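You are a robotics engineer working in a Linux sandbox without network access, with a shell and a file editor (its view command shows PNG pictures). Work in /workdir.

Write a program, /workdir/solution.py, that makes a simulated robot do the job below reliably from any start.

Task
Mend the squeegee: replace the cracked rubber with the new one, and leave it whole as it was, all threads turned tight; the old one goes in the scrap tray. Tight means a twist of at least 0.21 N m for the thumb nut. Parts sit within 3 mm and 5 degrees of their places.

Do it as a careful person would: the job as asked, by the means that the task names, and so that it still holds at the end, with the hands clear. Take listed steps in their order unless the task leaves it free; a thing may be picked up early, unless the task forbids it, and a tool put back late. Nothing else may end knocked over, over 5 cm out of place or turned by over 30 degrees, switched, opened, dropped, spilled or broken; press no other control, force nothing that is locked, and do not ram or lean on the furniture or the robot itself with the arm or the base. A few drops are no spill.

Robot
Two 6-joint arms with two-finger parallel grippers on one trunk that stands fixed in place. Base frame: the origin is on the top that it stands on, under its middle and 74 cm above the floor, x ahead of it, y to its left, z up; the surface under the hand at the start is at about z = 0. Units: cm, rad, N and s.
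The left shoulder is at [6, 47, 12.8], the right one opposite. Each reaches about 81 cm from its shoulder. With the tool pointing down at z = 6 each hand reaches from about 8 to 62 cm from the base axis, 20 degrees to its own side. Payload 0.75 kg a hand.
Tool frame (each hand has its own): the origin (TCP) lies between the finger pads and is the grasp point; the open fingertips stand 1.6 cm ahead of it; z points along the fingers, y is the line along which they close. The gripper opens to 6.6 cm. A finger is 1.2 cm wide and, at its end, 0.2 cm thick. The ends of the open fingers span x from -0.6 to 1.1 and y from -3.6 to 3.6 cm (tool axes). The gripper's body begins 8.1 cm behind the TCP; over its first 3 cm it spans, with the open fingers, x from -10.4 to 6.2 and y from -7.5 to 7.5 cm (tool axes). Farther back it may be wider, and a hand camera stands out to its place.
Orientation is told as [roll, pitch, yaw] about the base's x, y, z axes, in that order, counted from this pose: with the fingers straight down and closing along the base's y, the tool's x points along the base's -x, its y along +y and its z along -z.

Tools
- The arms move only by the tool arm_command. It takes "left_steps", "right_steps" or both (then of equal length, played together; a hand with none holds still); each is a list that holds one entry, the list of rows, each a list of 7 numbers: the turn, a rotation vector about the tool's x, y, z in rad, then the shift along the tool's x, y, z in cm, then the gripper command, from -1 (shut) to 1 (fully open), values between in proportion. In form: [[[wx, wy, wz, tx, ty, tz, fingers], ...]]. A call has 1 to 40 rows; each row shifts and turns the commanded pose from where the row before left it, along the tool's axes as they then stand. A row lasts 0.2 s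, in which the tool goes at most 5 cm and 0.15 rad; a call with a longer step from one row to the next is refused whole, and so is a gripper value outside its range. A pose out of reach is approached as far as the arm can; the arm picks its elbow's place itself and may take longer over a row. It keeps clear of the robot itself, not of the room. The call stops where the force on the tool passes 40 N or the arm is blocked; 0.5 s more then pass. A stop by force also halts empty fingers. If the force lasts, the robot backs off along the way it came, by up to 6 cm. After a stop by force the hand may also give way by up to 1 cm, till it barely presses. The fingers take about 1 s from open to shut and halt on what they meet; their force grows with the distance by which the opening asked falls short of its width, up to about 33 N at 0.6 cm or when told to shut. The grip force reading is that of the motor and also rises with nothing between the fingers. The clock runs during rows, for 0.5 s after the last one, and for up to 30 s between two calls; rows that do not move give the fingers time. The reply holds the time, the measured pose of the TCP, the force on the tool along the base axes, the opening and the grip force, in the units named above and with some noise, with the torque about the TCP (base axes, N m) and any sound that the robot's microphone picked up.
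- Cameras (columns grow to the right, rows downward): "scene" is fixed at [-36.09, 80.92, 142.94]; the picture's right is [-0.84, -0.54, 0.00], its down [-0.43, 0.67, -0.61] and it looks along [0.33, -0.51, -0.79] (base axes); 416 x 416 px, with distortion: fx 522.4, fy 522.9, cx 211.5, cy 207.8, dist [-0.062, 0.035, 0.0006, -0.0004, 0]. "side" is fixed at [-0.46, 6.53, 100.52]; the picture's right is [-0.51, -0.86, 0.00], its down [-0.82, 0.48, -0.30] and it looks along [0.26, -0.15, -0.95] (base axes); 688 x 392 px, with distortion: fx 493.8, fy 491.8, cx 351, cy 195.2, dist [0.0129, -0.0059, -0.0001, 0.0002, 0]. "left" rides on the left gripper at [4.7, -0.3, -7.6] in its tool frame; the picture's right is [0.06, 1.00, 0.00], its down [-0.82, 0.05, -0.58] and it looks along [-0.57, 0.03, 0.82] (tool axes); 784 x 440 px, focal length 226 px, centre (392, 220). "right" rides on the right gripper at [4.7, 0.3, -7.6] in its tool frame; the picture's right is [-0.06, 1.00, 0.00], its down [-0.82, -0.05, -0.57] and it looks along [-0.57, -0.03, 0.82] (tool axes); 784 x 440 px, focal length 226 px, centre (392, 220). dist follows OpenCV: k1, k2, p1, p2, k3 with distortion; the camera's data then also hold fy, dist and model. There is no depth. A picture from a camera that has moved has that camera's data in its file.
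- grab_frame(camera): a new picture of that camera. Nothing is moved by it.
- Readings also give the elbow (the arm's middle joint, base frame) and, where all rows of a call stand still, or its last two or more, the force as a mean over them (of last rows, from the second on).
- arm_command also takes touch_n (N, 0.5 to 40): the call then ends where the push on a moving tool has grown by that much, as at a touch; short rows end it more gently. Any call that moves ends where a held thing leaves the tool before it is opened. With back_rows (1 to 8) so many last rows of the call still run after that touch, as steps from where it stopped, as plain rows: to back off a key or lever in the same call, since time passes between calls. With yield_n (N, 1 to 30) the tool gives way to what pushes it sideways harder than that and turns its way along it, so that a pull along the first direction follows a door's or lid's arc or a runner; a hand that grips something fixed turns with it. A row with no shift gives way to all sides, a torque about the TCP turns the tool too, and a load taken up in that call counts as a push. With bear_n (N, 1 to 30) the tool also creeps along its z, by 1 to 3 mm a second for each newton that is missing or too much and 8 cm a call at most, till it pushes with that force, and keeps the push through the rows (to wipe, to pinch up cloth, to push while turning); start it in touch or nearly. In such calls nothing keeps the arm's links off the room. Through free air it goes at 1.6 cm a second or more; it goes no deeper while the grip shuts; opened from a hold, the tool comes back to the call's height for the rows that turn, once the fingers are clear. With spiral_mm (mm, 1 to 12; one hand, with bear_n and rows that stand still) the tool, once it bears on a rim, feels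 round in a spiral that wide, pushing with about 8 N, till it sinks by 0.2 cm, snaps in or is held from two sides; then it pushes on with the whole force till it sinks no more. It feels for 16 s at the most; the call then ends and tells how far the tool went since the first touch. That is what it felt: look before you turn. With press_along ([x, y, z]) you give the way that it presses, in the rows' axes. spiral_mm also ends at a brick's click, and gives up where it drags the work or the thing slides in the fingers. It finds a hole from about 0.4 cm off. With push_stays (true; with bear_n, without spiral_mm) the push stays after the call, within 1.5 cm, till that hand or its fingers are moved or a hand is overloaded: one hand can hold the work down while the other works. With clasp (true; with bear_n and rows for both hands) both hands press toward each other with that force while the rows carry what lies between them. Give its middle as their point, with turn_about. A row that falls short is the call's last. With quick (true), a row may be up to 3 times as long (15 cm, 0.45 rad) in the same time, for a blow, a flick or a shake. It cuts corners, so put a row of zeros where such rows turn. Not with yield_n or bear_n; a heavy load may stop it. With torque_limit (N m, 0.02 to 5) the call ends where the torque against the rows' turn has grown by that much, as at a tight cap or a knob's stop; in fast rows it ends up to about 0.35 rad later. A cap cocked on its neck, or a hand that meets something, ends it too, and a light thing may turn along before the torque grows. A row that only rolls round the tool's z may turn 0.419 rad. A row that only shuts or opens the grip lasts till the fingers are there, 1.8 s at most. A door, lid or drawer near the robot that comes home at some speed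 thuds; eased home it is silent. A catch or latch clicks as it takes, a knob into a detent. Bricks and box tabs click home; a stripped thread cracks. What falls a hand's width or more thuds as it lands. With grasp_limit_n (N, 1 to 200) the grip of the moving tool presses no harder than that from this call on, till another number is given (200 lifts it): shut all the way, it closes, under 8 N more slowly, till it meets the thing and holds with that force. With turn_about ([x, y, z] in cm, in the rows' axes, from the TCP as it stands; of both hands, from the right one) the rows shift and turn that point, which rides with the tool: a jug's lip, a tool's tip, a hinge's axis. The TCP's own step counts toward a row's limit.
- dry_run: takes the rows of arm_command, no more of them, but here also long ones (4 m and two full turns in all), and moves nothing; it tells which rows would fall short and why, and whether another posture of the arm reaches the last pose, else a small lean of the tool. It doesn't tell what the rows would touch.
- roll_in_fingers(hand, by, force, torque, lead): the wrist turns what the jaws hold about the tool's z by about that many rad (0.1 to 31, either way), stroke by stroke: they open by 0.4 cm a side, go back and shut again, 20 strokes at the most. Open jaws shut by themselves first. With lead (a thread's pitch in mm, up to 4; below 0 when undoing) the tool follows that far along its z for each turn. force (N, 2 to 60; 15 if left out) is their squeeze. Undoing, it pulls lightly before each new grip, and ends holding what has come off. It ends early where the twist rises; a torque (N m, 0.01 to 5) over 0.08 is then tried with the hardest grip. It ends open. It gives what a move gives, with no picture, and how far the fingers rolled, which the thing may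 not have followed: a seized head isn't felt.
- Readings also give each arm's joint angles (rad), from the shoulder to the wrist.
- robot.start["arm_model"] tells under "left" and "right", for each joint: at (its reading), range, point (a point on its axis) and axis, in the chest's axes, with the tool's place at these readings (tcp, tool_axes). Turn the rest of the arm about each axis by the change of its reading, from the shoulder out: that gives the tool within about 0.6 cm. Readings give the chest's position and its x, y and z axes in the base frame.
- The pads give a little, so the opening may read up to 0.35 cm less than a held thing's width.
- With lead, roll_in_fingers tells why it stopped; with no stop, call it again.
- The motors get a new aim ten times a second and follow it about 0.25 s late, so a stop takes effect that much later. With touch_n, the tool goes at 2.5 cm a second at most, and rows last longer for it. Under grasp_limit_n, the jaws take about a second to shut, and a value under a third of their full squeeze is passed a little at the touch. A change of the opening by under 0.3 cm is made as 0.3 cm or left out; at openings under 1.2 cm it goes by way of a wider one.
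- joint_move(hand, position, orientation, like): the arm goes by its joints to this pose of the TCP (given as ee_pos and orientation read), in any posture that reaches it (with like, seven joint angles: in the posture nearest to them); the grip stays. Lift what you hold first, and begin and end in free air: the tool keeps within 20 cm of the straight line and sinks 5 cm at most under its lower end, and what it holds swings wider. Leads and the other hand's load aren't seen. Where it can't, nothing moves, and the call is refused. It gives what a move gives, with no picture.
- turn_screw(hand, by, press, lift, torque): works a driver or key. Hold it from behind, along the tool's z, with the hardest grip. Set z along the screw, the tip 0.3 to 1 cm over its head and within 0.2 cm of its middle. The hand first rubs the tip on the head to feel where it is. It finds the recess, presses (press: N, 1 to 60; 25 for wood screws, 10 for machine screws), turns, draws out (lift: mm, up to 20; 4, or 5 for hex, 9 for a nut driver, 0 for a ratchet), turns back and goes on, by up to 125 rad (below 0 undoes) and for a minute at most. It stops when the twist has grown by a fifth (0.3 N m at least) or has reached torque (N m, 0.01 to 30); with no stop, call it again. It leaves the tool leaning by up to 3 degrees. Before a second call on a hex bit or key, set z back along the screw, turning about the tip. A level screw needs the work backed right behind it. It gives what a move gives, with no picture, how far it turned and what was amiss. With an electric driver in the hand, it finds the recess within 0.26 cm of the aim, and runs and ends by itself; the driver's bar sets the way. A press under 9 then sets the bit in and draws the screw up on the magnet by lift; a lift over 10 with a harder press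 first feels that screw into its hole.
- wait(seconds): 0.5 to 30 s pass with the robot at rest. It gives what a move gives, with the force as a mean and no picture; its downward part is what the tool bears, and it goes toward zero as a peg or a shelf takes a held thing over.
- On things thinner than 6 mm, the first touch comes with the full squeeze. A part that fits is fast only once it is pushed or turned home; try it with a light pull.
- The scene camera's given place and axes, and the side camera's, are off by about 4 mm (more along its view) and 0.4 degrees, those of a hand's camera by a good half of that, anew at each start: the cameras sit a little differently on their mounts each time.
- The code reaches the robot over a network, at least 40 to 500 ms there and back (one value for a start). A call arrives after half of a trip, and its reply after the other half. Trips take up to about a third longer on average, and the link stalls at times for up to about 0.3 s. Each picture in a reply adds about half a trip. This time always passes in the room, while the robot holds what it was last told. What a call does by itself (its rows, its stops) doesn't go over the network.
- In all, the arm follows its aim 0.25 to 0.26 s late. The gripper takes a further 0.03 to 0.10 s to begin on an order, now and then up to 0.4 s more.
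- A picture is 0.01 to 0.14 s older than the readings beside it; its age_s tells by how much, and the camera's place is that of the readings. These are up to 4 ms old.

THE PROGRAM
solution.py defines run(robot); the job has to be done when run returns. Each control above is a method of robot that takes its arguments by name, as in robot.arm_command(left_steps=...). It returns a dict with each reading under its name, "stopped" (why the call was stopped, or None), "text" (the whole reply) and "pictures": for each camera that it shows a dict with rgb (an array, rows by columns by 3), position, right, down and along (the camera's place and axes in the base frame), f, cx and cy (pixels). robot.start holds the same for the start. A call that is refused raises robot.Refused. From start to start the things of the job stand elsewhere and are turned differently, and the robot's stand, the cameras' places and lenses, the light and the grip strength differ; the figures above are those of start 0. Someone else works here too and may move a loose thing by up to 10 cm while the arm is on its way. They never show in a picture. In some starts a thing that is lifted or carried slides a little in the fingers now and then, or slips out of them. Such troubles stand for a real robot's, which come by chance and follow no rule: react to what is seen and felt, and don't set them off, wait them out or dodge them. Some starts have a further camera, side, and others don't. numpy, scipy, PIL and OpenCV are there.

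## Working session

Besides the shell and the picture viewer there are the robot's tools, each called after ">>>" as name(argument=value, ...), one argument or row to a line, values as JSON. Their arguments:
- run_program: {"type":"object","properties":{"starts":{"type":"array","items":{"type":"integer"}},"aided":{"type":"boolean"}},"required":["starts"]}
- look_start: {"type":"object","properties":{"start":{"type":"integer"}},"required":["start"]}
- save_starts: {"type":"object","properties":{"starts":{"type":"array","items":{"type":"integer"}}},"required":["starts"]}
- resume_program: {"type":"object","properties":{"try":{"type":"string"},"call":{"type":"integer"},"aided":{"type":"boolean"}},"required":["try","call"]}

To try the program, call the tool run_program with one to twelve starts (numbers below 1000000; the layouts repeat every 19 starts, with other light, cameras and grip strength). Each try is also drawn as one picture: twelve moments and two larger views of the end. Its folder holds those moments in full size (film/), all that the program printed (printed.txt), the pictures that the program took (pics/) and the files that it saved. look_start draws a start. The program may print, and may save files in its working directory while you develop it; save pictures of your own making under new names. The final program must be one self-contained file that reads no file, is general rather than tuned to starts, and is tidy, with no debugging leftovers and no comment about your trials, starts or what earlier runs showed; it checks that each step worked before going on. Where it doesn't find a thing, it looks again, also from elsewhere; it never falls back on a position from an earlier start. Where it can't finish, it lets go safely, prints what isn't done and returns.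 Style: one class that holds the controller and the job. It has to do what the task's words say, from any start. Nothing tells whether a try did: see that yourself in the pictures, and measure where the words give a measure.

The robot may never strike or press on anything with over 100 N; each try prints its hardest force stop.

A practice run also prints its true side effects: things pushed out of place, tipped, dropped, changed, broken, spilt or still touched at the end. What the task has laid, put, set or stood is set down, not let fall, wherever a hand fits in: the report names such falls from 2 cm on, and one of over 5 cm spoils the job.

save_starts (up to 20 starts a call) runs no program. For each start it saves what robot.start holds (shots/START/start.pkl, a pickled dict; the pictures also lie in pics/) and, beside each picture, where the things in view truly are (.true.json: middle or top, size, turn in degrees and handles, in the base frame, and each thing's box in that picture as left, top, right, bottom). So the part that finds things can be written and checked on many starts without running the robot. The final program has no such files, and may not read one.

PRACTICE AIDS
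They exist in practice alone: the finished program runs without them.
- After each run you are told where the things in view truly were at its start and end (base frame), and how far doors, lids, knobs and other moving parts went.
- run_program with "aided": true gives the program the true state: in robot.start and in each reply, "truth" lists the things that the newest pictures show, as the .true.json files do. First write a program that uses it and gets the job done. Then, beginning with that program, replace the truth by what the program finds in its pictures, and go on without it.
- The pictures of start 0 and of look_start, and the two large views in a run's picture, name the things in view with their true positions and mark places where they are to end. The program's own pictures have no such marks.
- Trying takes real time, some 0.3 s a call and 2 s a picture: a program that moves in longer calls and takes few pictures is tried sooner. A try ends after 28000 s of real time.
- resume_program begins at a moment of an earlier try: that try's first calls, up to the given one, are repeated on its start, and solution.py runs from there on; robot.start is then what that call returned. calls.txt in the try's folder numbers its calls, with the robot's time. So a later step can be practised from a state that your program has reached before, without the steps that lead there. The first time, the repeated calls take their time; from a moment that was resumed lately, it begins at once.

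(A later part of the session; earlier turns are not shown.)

```bash
cd /workdir && cat src/d_vision.py
```

```text
# ---------------------------------------------------------------- pictures

# Outline of a finger, y counted from its pad: along the back, across the tip, along the far side.
FINGER = np.array([[1.382, 1.608, -1.5], [0.778, 0.024, 1.723], [-0.207, -0.007, 1.627], [-1.919, 0.474, -3.0]])
KNUCKLE = np.array([[2.80, 0.3, -4.85], [2.80, 9.0, -4.85], [0.0, 9.0, -6.0], [-2.5, 0.5, -4.5]])


def camera_pose(picture):
    axes = np.column_stack([picture["right"], picture["down"], picture["along"]])
    return frame(picture["position"], Rotation.from_matrix(axes).as_matrix())


def project(view, points):
    """Pixels of points given in the camera's frame."""
    x, y = (points[..., :2] / np.maximum(points[..., 2:], 0.05)).transpose(-1, *range(points.ndim - 1))
    k1, k2, p1, p2, k3 = view.dist
    r2 = np.minimum(x * x + y * y, 1.5)
    scale = 1 + r2 * (k1 + r2 * (k2 + r2 * k3))
    return np.stack([view.fx * (x * scale + 2 * p1 * x * y + p2 * (r2 + 2 * x * x)) + view.cx,
                     view.fy * (y * scale + 2 * p2 * x * y + p1 * (r2 + 2 * y * y)) + view.cy], -1)


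def sample(image, pixels):
    """The image at any array of pixels; zero outside it."""
    grid = pixels.reshape(-1, pixels.shape[-2], 2).astype(np.float32)
    values = cv2.remap(image, grid[..., 0], grid[..., 1], cv2.INTER_LINEAR)
    return values.reshape(pixels.shape[:-1] + image.shape[2:])


def make_view(picture, pose):
    """A picture with its lens and, for each paint, how likely each pixel is to show it."""
    rgb = picture["rgb"].astype(np.float32)
    view = Record(rgb=cv2.GaussianBlur(rgb, (0, 0), 0.6), clear=np.ones(rgb.shape[:2], np.float32),
                  fx=picture["f"], fy=picture.get("fy", picture["f"]), cx=picture["cx"] - 0.5, cy=picture["cy"] - 0.5,
                  dist=picture.get("dist", np.zeros(5)), pose=pose)
    logs = np.log(cv2.GaussianBlur(rgb, (0, 0), 0.8) + 8)
    chroma = logs[..., [0, 2]] - logs[..., 1:2]
    top = np.stack(np.meshgrid(np.arange(0.0, 60), np.arange(-50.0, 50), [0.0]), -1)[:, :, 0]
    on_top = project(view, carry(inverse(view.pose), top))
    tints = sample(chroma, on_top)[sample(view.rgb, on_top).mean(-1) > 70]
    tints = tints[np.linalg.norm(tints, axis=-1) < 0.25]
    if len(tints) > 20:
        chroma -= np.median(tints, axis=0)
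    likely = []
    for start, end, width in PAINTS.values():
        start, span = np.float32(start), np.float32(end) - np.float32(start)
        share = np.clip((chroma - start) @ span / (span @ span), 0, 1)
        likely.append(np.exp(-((chroma - start - share[..., None] * span) ** 2).sum(-1) / (2 * width ** 2)))
    view.paint = np.array(likely) / (np.sum(likely, axis=0) + np.float32(0.01))
    view.light = logs.mean(-1)
    return view


def finger_points(points, gap, side):
    return (points + (0, gap / 2, 0)) * (1, side, 1)


def mask_fingers(view, mount, gap):
    """Mark what the hand's own fingers hide."""
    wedge = np.array([FINGER[1] + 2 * (FINGER[0] - FINGER[1]), FINGER[1], FINGER[2], KNUCKLE[3]])
    for side in (1, -1):
        for outline in (wedge, KNUCKLE):
            pixels = project(view, carry(inverse(mount), finger_points(outline, gap, side)))
            cv2.fillPoly(view.clear, [pixels.round().astype(np.int32)], 0.0)
    view.clear[int(view.clear.shape[0] * 0.85):] = 0
    view.clear = cv2.erode(view.clear, np.ones((3, 3), np.uint8))


def peak(strength, score, steps):
    """Per row: the step of best score, refined by the strength round it, and that score."""
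    rows = np.arange(len(score))[:, None]
    best = np.clip(score.argmax(1), 3, len(steps) - 4)[:, None] + np.arange(-3, 4)
    weight = np.maximum(strength[rows, best], 0) ** 2 + 1e-9
    return (weight * steps[best]).sum(1) / weight.sum(1), score.max(1)


def fit_mount(view, gap, mount):
    """Where the camera really sits on the hand, from the fingers' outlines."""
    spread, offset = np.array([0.25] * 3 + [0.004] * 3), np.zeros(6)
    lines = [(finger_points(FINGER[i] + np.linspace(*span)[:, None] * (FINGER[i + 1] - FINGER[i]), gap, side), side)
             for side in (1, -1) for i, span in enumerate(((0.1, 0.97, 25), (0.2, 0.8, 8), (0.03, 0.9, 25)))]

    def pixels(step):
        back = inverse(frame(mount[:3, 3] + step[:3], mount[:3, :3] @ twist(step)[:3, :3]))
        return [project(view, carry(back, points)) for points, _ in lines]

    for reach in (24, 16, 8, 4, 3):
        steps, targets, normals, good = np.arange(-reach, reach + 0.1, 0.5), [], [], []
        for (_, side), at in zip(lines, pixels(offset)):
            normal = unit(at[-1] - at[0])[::-1] * (-side, side)
            bright = sample(view.rgb, at[:, None] + steps[:, None] * normal).mean(-1)
            rise = np.gradient(bright, axis=1)
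            shift, score = peak(rise, rise / (bright + 20) * (bright < 170), steps)
            targets.append(at + shift[:, None] * normal)
            normals.append(np.broadcast_to(normal, at.shape))
            good.append(score > 0.04)
        targets, normals, good = map(np.concatenate, (targets, normals, good))

        def misses(step):
            return ((targets - np.concatenate(pixels(step))) * normals).sum(1)

        for scale in (reach / 2, reach / 4, reach / 8, reach / 8):
            miss = misses(offset)
            slope = np.column_stack([(miss - misses(offset + 1e-5 * axis)) / 1e-5 for axis in np.eye(6)])
            weight = good / (1 + (miss / scale) ** 2) ** 2 / 0.4 ** 2
            offset = offset + np.linalg.solve(slope.T @ (slope * weight[:, None]) + np.diag(spread ** -2),
                                              slope.T @ (weight * miss) - offset / spread ** 2)
    return frame(mount[:3, 3] + offset[:3], mount[:3, :3] @ twist(offset)[:3, :3])


# ---------------------------------------------------------------- fitting shapes to a picture

def lineage(bodies, name):
    return [] if name is None else [name] + lineage(bodies, bodies[name].parent)


def placed(bodies, name):
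    """A body's pose in the base frame."""
    body = bodies[name]
    return body.pose if body.parent is None else placed(bodies, body.parent) @ body.pose


def cast(seen, rays):
    """Depth and paint of the first solid on each ray from the camera; the bare top counts as grey."""
    depth, paint = np.full(len(rays), np.inf), np.zeros(len(rays), int)
    for solids, pose in seen:
        origin, local = inverse(pose)[:3, 3], rays @ pose[:3, :3]
        for solid in solids:
            rate = local @ solid.normals.T
            reach = (solid.offsets - solid.normals @ origin) / np.where(abs(rate) < 1e-9, 1e-9, rate)
            enter, leave = np.where(rate < 0, reach, 0).max(1), np.where(rate >= 0, reach, np.inf).min(1)
            surface = leave if solid.hollow else enter
            hit = (enter < leave) & (surface < depth)
            depth[hit], paint[hit] = surface[hit], PAINT_NAMES.index(solid.paint)
    return depth, paint


def outline(view, bodies):
    """The edge samples that the camera should see, in its frame, with the paints inside and outside."""
    back = inverse(placed(bodies, "camera"))
    poses = {name: back @ placed(bodies, name) for name, body in bodies.items() if body.shape}
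    tables = []
    for name, pose in poses.items():
        edges = bodies[name].shape.edges
        point = carry(pose, edges["point"])
        along, face, other = (edges[key] @ pose[:3, :3].T for key in ("along", "face", "other"))
        facing, flank, lip = (face * point).sum(1), ~edges["face"].any(1), edges["kind"] != OUTLINE
        out = unit(np.cross(along, point))
        out *= np.where(flank | ((out * np.where(lip[:, None], other, face + other)).sum(1) > 0), 1, -1)[:, None]
        keep = np.where(lip, facing < 0, flank | (facing * (other * point).sum(1) < 0)) & (point[:, 2] > 2)
        tables.append((np.full(keep.sum(), name), (point + out * edges["radius"][:, None])[keep], along[keep],
                       out[keep], edges["paint"][keep], edges["kind"][keep], edges["lengthwise"][keep]))
    owner, point, along, out, inside, kind, lengthwise = (np.concatenate(column) for column in zip(*tables))
    pixel = project(view, point)
    normal = unit(project(view, point + 0.01 * along) - pixel)[:, ::-1] * (1, -1)
    normal *= np.sign(((project(view, point + 0.01 * out) - pixel) * normal).sum(1))[:, None]
    solids, step = [(bodies[name].shape.solids, pose) for name, pose in poses.items()], out * point[:, 2:] / view.fx
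    distance = np.linalg.norm(point, axis=1)
    near, inner = cast(solids, unit(point - 1.5 * step))
    far, outside = cast(solids, unit(point + 1.5 * step))
    keep = (np.minimum(near, far) > distance - np.where(kind == OUTLINE, 0.9, 0.4)) & (inner == inside)
    keep &= (kind != OUTLINE) | (outside != inside)
    keep &= sample(view.clear, pixel[:, None] + np.array([[-2.5], [0.0], [2.5]]) * normal[:, None]).min(1) > 0.99
    return Record(owner=owner[keep], point=point[keep], pixel=pixel[keep], normal=normal[keep],
                  inside=inside[keep], outside=outside[keep], hole=kind[keep] == HOLE, lengthwise=lengthwise[keep])


def find_edges(view, edges, reach):
    """How far along its normal each expected edge lies in the picture, and how clearly it shows."""
    steps = np.arange(-reach - 3, reach + 3.1, 0.5)
    pixels = edges.pixel[:, None] + steps[:, None] * edges.normal[:, None]
    paints, rows = np.array([sample(paint, pixels) for paint in view.paint]), np.arange(len(pixels))
    kernel = np.float32([[1, 1, 1, 1, 0, 0, 0, -1, -1, -1, -1]]) / 4
    colours = sample(view.rgb, pixels)
    darker, fading, falling = (cv2.filter2D(profile, -1, kernel, borderType=cv2.BORDER_REPLICATE) for profile in
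                               (np.log(colours + 8), paints[edges.inside, rows], paints[edges.outside, rows]))
    within = np.roll(paints[edges.inside, rows], 4, axis=1)
    change = np.where((edges.inside == edges.outside)[:, None], np.minimum(2 * abs(darker).max(-1), 0.7) * within,
                      (fading - falling) / 2)
    change = np.where(edges.hole[:, None], np.maximum(np.minimum(1.5 * abs(darker.mean(-1)), 1), fading), change)
    strength = np.linalg.norm(np.gradient(colours, axis=1), axis=-1)
    clear = cv2.erode(sample(view.clear, pixels), np.ones((1, 7), np.uint8)) > 0.99
    score = change * strength / (strength + 8) * clear * (abs(steps) <= reach) * (1 - 0.4 * (steps / reach) ** 2)
    return peak(strength, score, steps)


def fit_scene(view, bodies, free, doubt):
    """Move the free bodies, whose joint covariance is `doubt`, till their outlines meet the picture's edges.

    Gives the bodies, their steps, the covariance left and the edge samples.
    """
    before, stiffness = bodies, np.linalg.inv(doubt)
    bodies = {name: Record(**vars(body)) for name, body in before.items()}

    def steps():
        return np.concatenate([untwist(inverse(before[name].pose) @ bodies[name].pose) for name in free])

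    for reach in (14, 12, 8, 5, 3, 2, 2):
        edges = outline(view, bodies)
        if len(edges.point) == 0:
            return None
        shift, score = find_edges(view, edges, reach)
        pull = np.column_stack([((project(view, edges.point + 1e-4 * axis) - edges.pixel) * edges.normal).sum(1) / 1e-4
                                for axis in np.eye(3)])
        back, slopes = inverse(placed(bodies, "camera")), []
        for name in free:
            pose = back @ placed(bodies, name)
            riders = [owner for owner in bodies if name in lineage(bodies, owner)]
            sign = np.isin(edges.owner, riders).astype(float) - ("camera" in riders)
            lever = np.cross(edges.point - pose[:3, 3], pull)
            slopes.append(sign[:, None] * np.c_[pull @ pose[:3, :3], lever @ pose[:3, :3]])
        slope = np.hstack(slopes)
        trust, step = np.clip(score * 3 - 0.2, 0, 1) / 0.7 ** 2, np.zeros(len(doubt))
        for scale in np.geomspace(reach, max(0.8, reach / 4), 5):
            weight = trust / (1 + ((shift - slope @ step) / scale) ** 2) ** 2 / max(1.0, scale) ** 2
            firmness = slope.T @ (slope * weight[:, None]) + stiffness
            step = np.linalg.solve(firmness, slope.T @ (weight * shift) - stiffness @ steps())
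        for name, part in zip(free, step.reshape(-1, 6)):
            bodies[name].pose = bodies[name].pose @ twist(part)
    edges.met = (trust > 0.3) & (abs(shift - slope @ step) < 1.2)
    return Record(bodies=bodies, steps=steps(), doubt=np.linalg.inv(firmness), edges=edges)


def agreement(fit, name):
    """The share of the expected edges of a part, with all on it, that were met.

    Of a loose part, the edges along it and those across it count apart, and the lesser share is given.
    """
    if fit is None:
        return 0.0
    own = np.isin(fit.edges.owner, [each for each in fit.bodies if name in lineage(fit.bodies, each)])
    groups = [own] if fit.bodies[name].parent == "handle" else [own & fit.edges.lengthwise, own & ~fit.edges.lengthwise]
    return min([fit.edges.met[group].mean() for group in groups if group.sum() >= 15], default=0.0) * (own.sum() >= 30)


# ---------------------------------------------------------------- searching the top

CELL = 0.5
CELLS = np.stack(np.meshgrid(np.arange(-15, 80, CELL), np.arange(-75, 75, CELL), indexing="ij"), -1)


def from_above(view, paint, height, cells):
    """Evidence for (+) or against (-) a paint at that height over each of these cells of the top."""
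    local = carry(inverse(view.pose), np.dstack([cells, np.full(cells.shape[:2], height)]))
    pixels = project(view, local)
    shown = sample(view.clear * (view.light > 3.5), pixels) * (local[..., 2] > 0.3 * np.linalg.norm(local, axis=-1))
    return (shown * (2 * sample(view.paint[PAINT_NAMES.index(paint)], pixels) - 1)).astype(np.float32)


def in_range(view):
    """The cells that a camera sees steeply enough."""
    return np.linalg.norm(CELLS - view.pose[:2, 3], axis=-1) < 1.3 * view.pose[2, 3]


def not_bare(view):
    """The cells that show neither the bare top nor something as dark as the robot."""
    pixels = project(view, carry(inverse(view.pose), np.dstack([CELLS, np.zeros(CELLS.shape[:2])])))
    light, grey = sample(view.light, pixels), sample(view.paint[PAINT_NAMES.index("grey")], pixels) > 0.4
    usual = np.median(light[grey & (light > 4) & (np.linalg.norm(CELLS - (25, 0), axis=-1) < 35)])
    return ~grey & (light > usual - 0.6) | (light > usual + 0.25)


def search(view, patches, allowed):
    """The flat pose, in an allowed cell, at which the patches (paint, height, x0, x1, y0, y1) best explain the view.

    Also gives its score, 1 at best. A patch counts for its paint inside it and against that paint round it.
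    """
    half = int((np.abs([patch[2:] for patch in patches]).max() * 1.35 + 2) / CELL)
    x, y = np.meshgrid(*[np.arange(-half, half + 1) * CELL] * 2, indexing="ij")
    window = tuple(slice(max(used.min() - half, 0), used.max() + half + 1) for used in np.nonzero(allowed))
    cells, allowed = CELLS[window], allowed[window]
    maps = [from_above(view, *patch[:2], cells) for patch in patches]
    best = (None, -np.inf)
    symmetric = len(patches) == 1 and sum(patches[0][4:]) == 0
    for yaw in np.arange(45 if symmetric else 90) * np.pi / 45:
        u, v = x * np.cos(yaw) + y * np.sin(yaw), y * np.cos(yaw) - x * np.sin(yaw)
        score, area = 0.0, 0.0
        for evidence, (_, _, x0, x1, y0, y1) in zip(maps, patches):
            outside = np.maximum(np.maximum(x0 - u, u - x1), np.maximum(y0 - v, v - y1))
            inner = np.clip(0.5 - outside / CELL, 0, 1).astype(np.float32)
            border = ((outside > 0.6) & (outside < 2.0)).astype(np.float32)
            score = (score + cv2.filter2D(np.where(evidence > 0, evidence, 0.5 * evidence), -1, inner)
                     - cv2.filter2D(np.maximum(evidence, 0), -1, border))
            area += inner.sum()
        score = np.where(allowed, score / area, -np.inf)
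        cell = np.unravel_index(score.argmax(), score.shape)
        if score[cell] > best[1]:
            best = (flat(*cells[cell], yaw=yaw), score[cell])
    return best


def box_distance(points, box):
    """How far points lie outside the box (x0, x1, y0, y1), seen from above."""
    outside = np.maximum(np.subtract(box[::2], points[..., :2]), points[..., :2] - box[1::2])
    return np.linalg.norm(np.maximum(outside, 0), axis=-1)
```

```bash
cd /workdir && cat src/e_job.py
```

```text
# ---------------------------------------------------------------- the controller and the job

HANDS = {"left": -1, "right": 1}
NUTS = ("nut0", "nut1")
SHAPES = make_shapes()
LABELS = {"handle": "squeegee", "old": "cracked rubber", "new": "new rubber", "strip": "clamp strip",
          "nut0": "first thumb nut", "nut1": "second thumb nut", "tray": "scrap tray"}
CLAMP_TOP = PLATE_TOP + RUBBER_THICK + STRIP_THICK
SEATS = {"old": flat(0, -RUBBER_HOLE_Y, PLATE_TOP), "new": flat(0, -RUBBER_HOLE_Y, PLATE_TOP),
         "strip": flat(0, 0, PLATE_TOP + RUBBER_THICK),
         "nut0": flat(-STUD_X, 0, CLAMP_TOP), "nut1": flat(STUD_X, 0, CLAMP_TOP)}
RUBBER_FRONT = -RUBBER_HOLE_Y - RUBBER_WIDTH / 2
PITCH, THREAD_TOP, TIGHT = 0.125, 3.32, 0.21

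FULL_GAP, TIP, WRIST = 6.6, 1.72, 20.0
HAND_BOX = (-10.4, 6.2, -7.5, 7.5)
ARM_SPAN, ROLL_RANGE = 59.7, 2.85
EASY, ENOUGH = 5.0, 1.5  # margins of reach
TURNS = np.arange(12) * np.pi / 6
TRAVEL_HEIGHT, HOVER_HEIGHT = 8.7, 13.0
POSTS = [(0.0, 0.0, 2.8, 5.5), (6.0, 47.0, 6.5, 11.0), (6.0, -47.0, 6.5, 11.0)]  # x, y, radius, radius of the foot
LOOKOUTS = [(24.0, 22.0), (42.0, 28.0), (12.0, 26.0)]
PLAY = np.array([0.003, 0.019, 0.010, 0.004, 0.0055, 0.005])  # lag of each joint behind its aim, from friction

# Standard deviations. An arm's error is six joint offsets, a shift of its foot and a small pose at the tool.
ARM_ERROR = np.r_[[0.04] * 6, 0.8, 0.8, 0.4, [0.0] * 6]
ARM_DRIFT = np.r_[[0.0007] * 6, [0.01] * 3]
ARM_REST = np.r_[[0.05] * 3, [0.003] * 3]
LYING = np.array([1.0, 1.0, 0.005, 0.001, 0.001, 0.08])
SEATED = np.array([0.06, 0.06, 0.02, 0.003, 0.003, 0.01])
THREADED = np.array([0.01, 0.01, 0.2, 0.002, 0.002, 0.002])
GRIPPED = np.array([0.3, 0.1, 0.3, 0.015, 0.05, 0.015])
AGREED = 0.35


class Trouble(Exception):
    """A step didn't work out."""


def downward(position, yaw):
    """The pose of a tool that points down, with its camera on the side away from `yaw`."""
    return flat(*position, yaw) @ frame(rotation=POINTING_DOWN)


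def heading(tool):
    return yaw_of(tool) + np.pi


def raised(pose, height):
    return frame((0, 0, height)) @ pose


def shortfall(margin, wanted, needed):
    """A cost that grows gently as a margin falls below what is wanted, and steeply below what is needed."""
    return np.maximum(wanted - margin, 0) ** 2 + 100 * np.maximum(needed - margin, 0)


def post_gaps(x, y, yaw):
    """The room between the hand's body and each of the robot's own posts."""
    cos, sin = np.cos(yaw), np.sin(yaw)
    return [box_distance(np.stack([(x - px) * cos + (y - py) * sin, (x - px) * sin - (y - py) * cos], -1), HAND_BOX)
            - radius for px, py, radius, _ in POSTS]


class Mender:
    def __init__(self, robot):
        self.robot, start = robot, robot.start
        chest = frame(start["chest position"], np.array(start["chest axes"]).T)
        self.bodies, self.arms, self.slots, size = {}, {}, {}, 0
        for name, length in [(hand, len(ARM_ERROR)) for hand in HANDS] + [(part, 6) for part in SHAPES]:
            self.slots[name], size = slice(size, size + length), size + length
        self.doubt = np.zeros((size, size))
        for name, side in HANDS.items():
            chain, picture = make_chain(start["arm_model"][name], chest), start["pictures"][name]
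            mount = fit_mount(make_view(picture, camera_pose(picture)), start[name + "_finger_gap"],
                              inverse(chain.tool) @ camera_pose(picture))
            self.arms[name] = Record(name=name, side=side, chain=chain, shoulder=chain.points[1], mount=mount,
                                     error=np.zeros(len(ARM_ERROR)), grip=1.0, aim=chain.at, play=PLAY, drags=[],
                                     lag_doubt=np.array([np.diag([play, play / 3]) ** 2 for play in PLAY]))
            self.bodies[name] = Record(shape=None, pose=chain.tool, parent=None)
            self.forget(self.slots[name], ARM_ERROR)
        self.read(start)
        self.fixed_cameras = [camera for camera in start["pictures"] if camera not in HANDS]
        self.missing, self.seen, self.tightenings = ["tray", "new", "handle"], set(), dict.fromkeys(NUTS, 0)
        for name in self.missing:
            self.assume(name, None, np.eye(4))
        for name in ("old", "strip", *NUTS):
            self.assume(name, "handle", SEATS[name])

    # ------------------------------------------------------------ what is known

    def forget(self, slot, spread):
        self.doubt[slot, :], self.doubt[:, slot] = 0.0, 0.0
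        self.doubt[slot, slot] = np.diag(np.square(spread))

    def assume(self, name, parent, pose):
        """Note a part at this pose on its parent: a hand, the handle, the tray, or None for the top."""
        spread = {None: LYING, "tray": LYING, "handle": THREADED if name in NUTS else SEATED}.get(parent, GRIPPED)
        self.bodies[name] = Record(shape=SHAPES[name], pose=pose, parent=parent, spread=spread)
        self.forget(self.slots[name], spread)

    def hand_over(self, name, parent):
        """Note that a part, where it is, now belongs to this hand or tray."""
        self.assume(name, parent, inverse(self.where(parent)) @ self.where(name))

    def loosen(self, name, share):
        """Allow for a part having shifted by that share of its spread."""
        slot = self.slots[name]
        self.doubt[slot, slot] += np.diag((share * self.bodies[name].spread) ** 2)

    def where(self, name):
        return placed(self.bodies, name)

    def on(self, name):
        return self.bodies[name].parent

    def root(self, name):
        return lineage(self.bodies, name)[-1]

    def held_by(self, arm):
        return next((name for name in SHAPES if self.on(name) == arm.name), None)

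    def footprint(self, name):
        covered = name == "handle" and "handle" in (self.on("old"), self.on("new"))
        return (-LENGTH / 2, LENGTH / 2, RUBBER_FRONT, RIDGE_BACK) if covered else SHAPES[name].box

    def read(self, reply):
        """Take in a reply's readings; the finely read position sharpens the coarsely read joint angles."""
        for name, arm in self.arms.items():
            angles = np.array(reply[name + "_joint angles"])[JOINTS]
            pose, slope = forward(arm.chain, angles)
            arm.angles = angles + np.linalg.pinv(slope[:3]) @ carry(inverse(pose), reply[name + "_ee_pos"])
            arm.gap, arm.twist = reply[name + "_finger_gap"], reply[name + "_ft_torque"][2]
            self.bodies[name].pose = self.tool_at(arm, arm.angles)
        return reply

    # ------------------------------------------------------------ what an arm can reach

    @staticmethod
    def tool_at(arm, angles):
        return frame(arm.error[6:9]) @ forward(arm.chain, angles + arm.error[:6])[0] @ twist(arm.error[9:])

    @staticmethod
    def bearing(arm, x, y):
        return np.arctan2(y - arm.shoulder[1], x - arm.shoulder[0])

    def angles_for(self, arm, pose, guess=None):
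        """Joint readings that put the tool truly at this pose, or None if it is out of reach."""
        if guess is None:
            bearing = self.bearing(arm, *pose[:2, 3])
            guess = np.array([arm.side * bearing, 0.2, 1.6, 0.0, 1.4, arm.side * wrap(bearing - heading(pose))])
        angles, short = solve(arm.chain, frame(-arm.error[6:9]) @ pose @ inverse(twist(arm.error[9:])), guess)
        angles = angles - arm.error[:6]
        inside = (angles > arm.chain.range[:, 0] + 0.04) & (angles < arm.chain.range[:, 1] - 0.04)
        return angles if short < 0.01 and inside.all() else None

    def ease(self, arm, x, y, z, yaw):
        """The least margin, in cm, that the arm has with its tool pointing down there."""
        stretch = np.hypot(np.hypot(x - arm.shoulder[0], y - arm.shoulder[1]), z + WRIST - arm.shoulder[2])
        roll = abs(wrap(self.bearing(arm, x, y) - yaw))
        return np.min(np.broadcast_arrays(ARM_SPAN - stretch, 20 * (ROLL_RANGE - roll), *post_gaps(x, y, yaw)), axis=0)

    def ease_at(self, arm, tool):
        return self.ease(arm, *tool[:3, 3], heading(tool))

    def near(self, arm, tool):
        """The pose nearest to this one that is within the arm's reach and clear of the posts."""
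        position, shoulder = tool[:3, 3].copy(), arm.shoulder[:2]
        limit = np.sqrt((ARM_SPAN - 1) ** 2 - (position[2] + WRIST - arm.shoulder[2]) ** 2)
        position[:2] = shoulder + (position[:2] - shoulder) * min(1, limit / np.linalg.norm(position[:2] - shoulder))
        for _ in range(3):
            for (x, y, _, _), gap in zip(POSTS, post_gaps(*position[:2], heading(tool))):
                position[:2] -= min(gap, 0) * unit(position[:2] - (x, y))
        roll = wrap(self.bearing(arm, *position[:2]) - heading(tool))
        return frame(position, flat(yaw=roll - np.clip(roll, -ROLL_RANGE, ROLL_RANGE))[:3, :3] @ tool[:3, :3])

    # ------------------------------------------------------------ moving

    def play_rows(self, arm, rows, aim, **options):
        """Play rows (turn, shift) that lead the arm's aim to these angles. Gives why it was stopped, or None."""
        rows = [[*map(float, row), arm.grip] for row in rows]
        for first in range(0, len(rows), 40):
            reply = self.read(self.robot.arm_command(**{arm.name + "_steps": [rows[first:first + 40]]}, **options))
            if reply["stopped"]:
                arm.aim = arm.angles
                arm.lag_doubt[:, 0, :], arm.lag_doubt[:, :, 0] = 0.0, 0.0
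                arm.lag_doubt[:, 0, 0] = arm.play ** 2
                return reply["stopped"]
        arm.aim = aim
        return None

    def send(self, arm, aims, **options):
        """Lead the arm's aim through these joint angles."""
        poses, rows = [forward(arm.chain, angles)[0] for angles in [arm.aim, *aims]], []
        for before, after in zip(poses, poses[1:]):
            whole = untwist(inverse(before) @ after)
            count = int(max(np.linalg.norm(whole[:3]) / 4.9, np.linalg.norm(whole[3:]) / 0.148)) + 1
            rows += [np.r_[whole[3:], whole[:3] @ twist(whole * i / count)[:3, :3]] / count for i in range(count)]
        return self.play_rows(arm, rows, aims[-1], **options)

    def roll_to(self, arm, roll, pace=0.41, **options):
        """Roll the wrist to this angle; a larger one is clockwise as seen from above."""
        angle = roll - arm.side * arm.aim[5]
        count = int(abs(angle) / pace) + 1
        aim = np.r_[arm.aim[:5], arm.side * roll]
        return self.play_rows(arm, [(0, 0, angle / count, 0, 0, 0)] * count, aim, **options)

    def move(self, arm, pose, pace=4.0, detour=False, touching=False):
        """Go straight to a pose, each joint's aim running ahead by its friction lag and easing off at the end."""
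        goal, here = self.angles_for(arm, pose), self.where(arm.name)
        if goal is None:
            raise Trouble(f"a place is out of the {arm.name} arm's reach")
        count = int(max(np.linalg.norm(pose[:3, 3] - here[:3, 3]) / pace, abs(goal - arm.angles).max() / 0.14)) + 1
        path = [arm.angles]
        for share in np.arange(1, count) / count:
            between = arm.angles + share * (goal - arm.angles)
            straight = frame(here[:3, 3] + share * (pose[:3, 3] - here[:3, 3]), self.tool_at(arm, between)[:3, :3])
            angles = self.angles_for(arm, self.near(arm, straight) if detour else straight, between)
            path.append(between if angles is None else angles)
        path = np.array(path + [goal])
        changes = np.diff(path, axis=0)
        ways = np.sign(changes) * (abs(changes) * count > 3e-4)
        aims = [path[0] + ways[0] * arm.play, *(path[1:] + ways * arm.play)]
        stopped = self.send(arm, aims + aims[-1:] * 2 + [goal])
        if stopped:
            raise Trouble(f"the {arm.name} arm was stopped ({stopped})")
        if not touching:
            self.learn_lag(arm, goal, ways[-1], changes[-1])

    @staticmethod
    def learn_lag(arm, goal, ways, speeds):
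        """Update each joint's aim and lag from how far it ended from its goal."""
        arm.lag_doubt += np.diag([1.0, 0.5]) * ((0.02 * PLAY + 0.03 * abs(speeds)) ** 2)[:, None, None]
        lens = np.c_[abs(ways), -ways]
        shared = np.einsum("jab,jb->ja", arm.lag_doubt, lens)
        gain = shared / ((shared * lens).sum(1) + (0.0006 + 0.05 * abs(speeds)) ** 2)[:, None]
        change = gain * (arm.angles - goal)[:, None]
        arm.lag_doubt -= gain[:, :, None] * shared[:, None, :]
        arm.aim, arm.play = goal + change[:, 0], np.clip(arm.play + change[:, 1], 0.3 * PLAY, 2 * PLAY)

    def miss(self, arm, pose):
        """How far the tool is from a pose, heights counting half and turns as at the studs."""
        return np.linalg.norm(untwist(inverse(pose) @ self.where(arm.name)) * [1, 1, 0.5, 3, 3, STUD_X])

    def reach(self, arm, pose, within, pace=1.5):
        """Move till the tool is that near to the pose."""
        for _ in range(4):
            if self.miss(arm, pose) > within:
                self.move(arm, pose, pace)

    def rise(self, arm, height=TRAVEL_HEIGHT):
        here = self.where(arm.name)
        if here[2, 3] < height - 0.8:
            self.move(arm, raised(here, height - here[2, 3]), 1.5)

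    def travel(self, arm, pose):
        """Go to a pose, or above it if it lies low, over the parts and with the other arm out of the way."""
        self.park(next(other for other in self.arms.values() if other is not arm))
        self.rise(arm)
        self.move(arm, self.near(arm, raised(pose, max(TRAVEL_HEIGHT - pose[2, 3], 0))), detour=True)

    def park(self, arm):
        rest = downward((arm.shoulder[0] + 24, arm.shoulder[1], 24), 0.0)
        if self.miss(arm, rest) > 5:
            self.rise(arm)
            self.move(arm, rest, detour=True)

    def press(self, arm, depth):
        """Bear down by aiming that far under the tool."""
        goal = self.angles_for(arm, raised(self.where(arm.name), -depth), arm.angles)
        if goal is None:
            raise Trouble(f"the {arm.name} arm can't bear down here")
        change = goal - arm.angles
        self.send(arm, [goal + np.sign(change) * arm.play * (abs(change) > 0.1 * abs(change).max())] * 3)

    def set_gap(self, arm, gap):
        arm.grip = float(np.clip(2 * gap / FULL_GAP - 1, -1, 1))
        self.send(arm, [arm.aim] * 3)

    def open_for(self, arm, name):
        self.set_gap(arm, SHAPES[name].width + 1.1)

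    @staticmethod
    def grips(arm, name):
        return -0.6 < arm.gap - SHAPES[name].width < 0.25

    def shut_on(self, arm, name):
        self.set_gap(arm, 0.0)
        self.loosen(self.root(name), 0.15)
        if not self.grips(arm, name):
            raise Trouble(f"the fingers missed the {LABELS[name]}")

    def let_go(self, arm, name):
        self.send(arm, [arm.angles] * 2)
        self.open_for(arm, name)

    # ------------------------------------------------------------ looking

    def fixed_views(self):
        pictures = [self.robot.grab_frame(camera=camera)["pictures"][camera] for camera in self.fixed_cameras]
        return [make_view(picture, camera_pose(picture)) for picture in pictures]

    def view_from(self, arm):
        """A new picture from a hand; what was known of the arm's error has aged since the last one."""
        picture, own = self.robot.grab_frame(camera=arm.name)["pictures"][arm.name], self.slots[arm.name]
        arm.error[9:] = 0.0
        self.forget(slice(own.start + 9, own.stop), ARM_REST)
        self.doubt[own, own] += np.diag(np.r_[ARM_DRIFT, np.zeros(6)] ** 2)
        self.bodies[arm.name].pose = self.tool_at(arm, arm.angles)
        view = make_view(picture, self.where(arm.name) @ arm.mount)
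        mask_fingers(view, arm.mount, arm.gap)
        return view

    def match(self, arm, view, root, guess=None):
        """Fit the hand, what it holds, and a part with all that lies on it to a view. Nothing is taken over yet.

        A guess (pose, spread) replaces what was known of the part.
        """
        parts = [name for name in SHAPES if self.root(name) in (root, arm.name)]
        bodies = {name: Record(**vars(self.bodies[name])) for name in [arm.name] + parts}
        doubt, lens = self.doubt.copy(), np.zeros((6 * len(bodies), len(self.doubt)))
        lens[:6, self.slots[arm.name]] = np.c_[forward(arm.chain, arm.angles + arm.error[:6])[1],
                                               np.r_[bodies[arm.name].pose[:3, :3].T, np.zeros((3, 3))], np.eye(6)]
        for i, name in enumerate(parts, 1):
            slot, body = self.slots[name], bodies[name]
            lens[6 * i:6 * i + 6, slot] = np.eye(6)
            if name == root and guess is not None:
                body.pose, body.spread = guess
            elif body.parent is None:
                doubt[slot, slot] += np.diag((0.05 * body.spread) ** 2)
                continue
            elif body.parent == "handle":
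                body.pose = raised(SEATS[name], (body.pose[2, 3] - CLAMP_TOP) * (name in NUTS))
            doubt[slot, :], doubt[:, slot] = 0.0, 0.0
            doubt[slot, slot] = np.diag(body.spread ** 2)
        free = list(bodies)
        bodies["camera"] = Record(shape=None, pose=arm.mount, parent=arm.name)
        fit = fit_scene(view, bodies, free, lens @ doubt @ lens.T)
        if fit:
            fit.lens, fit.parts, fit.before = lens, parts, doubt
        return fit

    def accept(self, arm, fit):
        """Take a fit over: a Kalman update of both arms' errors and of the parts' poses."""
        prior = fit.lens @ fit.before @ fit.lens.T
        gain = np.linalg.solve(prior, fit.lens @ fit.before).T
        change, doubt = gain @ fit.steps, fit.before - gain @ (prior - fit.doubt) @ gain.T
        self.doubt = (doubt + doubt.T) / 2
        for name, each in self.arms.items():
            each.error += change[self.slots[name]]
            each.shoulder = each.chain.points[1] + each.error[6:9]
            self.bodies[name].pose = self.tool_at(each, each.angles)
        arm.error[9:] += untwist(inverse(self.where(arm.name)) @ fit.bodies[arm.name].pose)
        for name in SHAPES:
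            self.bodies[name].pose = self.bodies[name].pose @ twist(change[self.slots[name]])
        for name in [arm.name] + fit.parts:
            self.bodies[name] = fit.bodies[name]

    def track(self, arm, *names):
        """Correct, from a new picture, parts that should be nearly where they are thought to be."""
        fit = self.match(arm, self.view_from(arm), self.root(names[0]))
        for name in names:
            if agreement(fit, name) < AGREED:
                raise Trouble(f"the {LABELS[name]} doesn't show where it should be")
        self.accept(arm, fit)

    def patches(self, name):
        """What a part looks like from above, as patches for `search`."""
        if name != "handle":
            return [(SHAPES[name].paint, SHAPES[name].top, *SHAPES[name].box)]
        rubbers = [SHAPES[rubber].paint for rubber in ("old", "new") if self.on(rubber) == "handle"]
        ends, edge = (-LENGTH / 2, LENGTH / 2), STRIP_WIDTH / 2
        return ([("brown", 2.0, *ends, edge if rubbers else PLATE_FRONT, RIDGE_BACK)]
                + [(paint, 1.8, *ends, RUBBER_FRONT, -edge if self.on("strip") == "handle" else edge) for paint in rubbers])

    def sight(self, arm, name):
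        """Find a loose part in a new picture, even if it lies some way off or the other way round."""
        view, known = self.view_from(arm), self.where(name)
        fits = [self.match(arm, view, name)]
        guess, score = search(view, self.patches(name), np.linalg.norm(CELLS - known[:2, 3], axis=-1) < 14)
        if score > 0.15:
            ways = [guess, guess @ flat(0, sum(self.footprint(name)[2:]), yaw=np.pi)]
            ways.sort(key=lambda way: abs(wrap(yaw_of(way) - yaw_of(known))))
            if name in NUTS:
                ways = [frame(guess[:3, 3], known[:3, :3])]
            fits += [self.match(arm, view, name, (way, LYING)) for way in ways[:1 if name in ("tray", "strip") else 2]]
        fit = fits[np.argmax([agreement(fit, name) - 0.03 * rank for rank, fit in enumerate(fits)])]
        if agreement(fit, name) < AGREED:
            return False
        self.accept(arm, fit)
        return True

    def overviews(self):
        """Ever more laborious sets of views of the whole top."""
        yield self.fixed_views()
        for arm in self.arms.values():
            self.park(arm)
        yield self.fixed_views()
        for x, y in LOOKOUTS:
            for arm in self.arms.values():
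                self.travel(arm, downward((x, -arm.side * y, 32.0), 0.0))
                yield [self.view_from(arm)]

    def leads(self, name):
        """Places where a part may lie: where it was last, then where it shows in ever new views."""
        if name in self.seen:
            yield self.where(name)
        allowed = (CELLS[..., 0] > -5) & (CELLS[..., 0] < 68) & (abs(CELLS[..., 1]) < 65)
        for other in NUTS:
            if name in NUTS and other != name:
                allowed &= np.linalg.norm(CELLS - self.where(other)[:2, 3], axis=-1) > 2.5
        for views in self.overviews():
            found = [search(view, self.patches(name), allowed & in_range(view)) for view in views]
            guess, score = max(found, key=lambda result: result[1], default=(None, 0.0))
            if score > 0.35:
                yield guess
                allowed &= np.linalg.norm(CELLS - guess[:2, 3], axis=-1) > 3

    def hover(self, arm, name, yaw):
        """Go to where the camera overlooks a part."""
        box = self.footprint(name)
        middle = carry(self.where(name), (0, (box[2] + box[3]) / 2, 0))
        self.travel(arm, downward((*middle[:2], HOVER_HEIGHT), yaw) @ frame((1.5, 0, 0)))

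    def find(self, name):
        for guess in self.leads(name):
            self.assume(name, None, guess)
            self.loosen(name, 1.5)
            arm, yaw = max(((arm, yaw_of(guess) + turn) for arm in self.arms.values() for turn in (np.pi / 2, -np.pi / 2)),
                           key=lambda way: self.ease(way[0], *guess[:2, 3], HOVER_HEIGHT, way[1]))
            self.hover(arm, name, yaw)
            if self.sight(arm, name):
                self.missing.remove(name)
                self.seen.add(name)
                return
        raise Trouble(f"the {LABELS[name]} can't be found")

    def miss_part(self, name):
        if name not in self.missing:
            self.missing.append(name)
        raise Trouble(f"the {LABELS[name]} isn't where it was")
```

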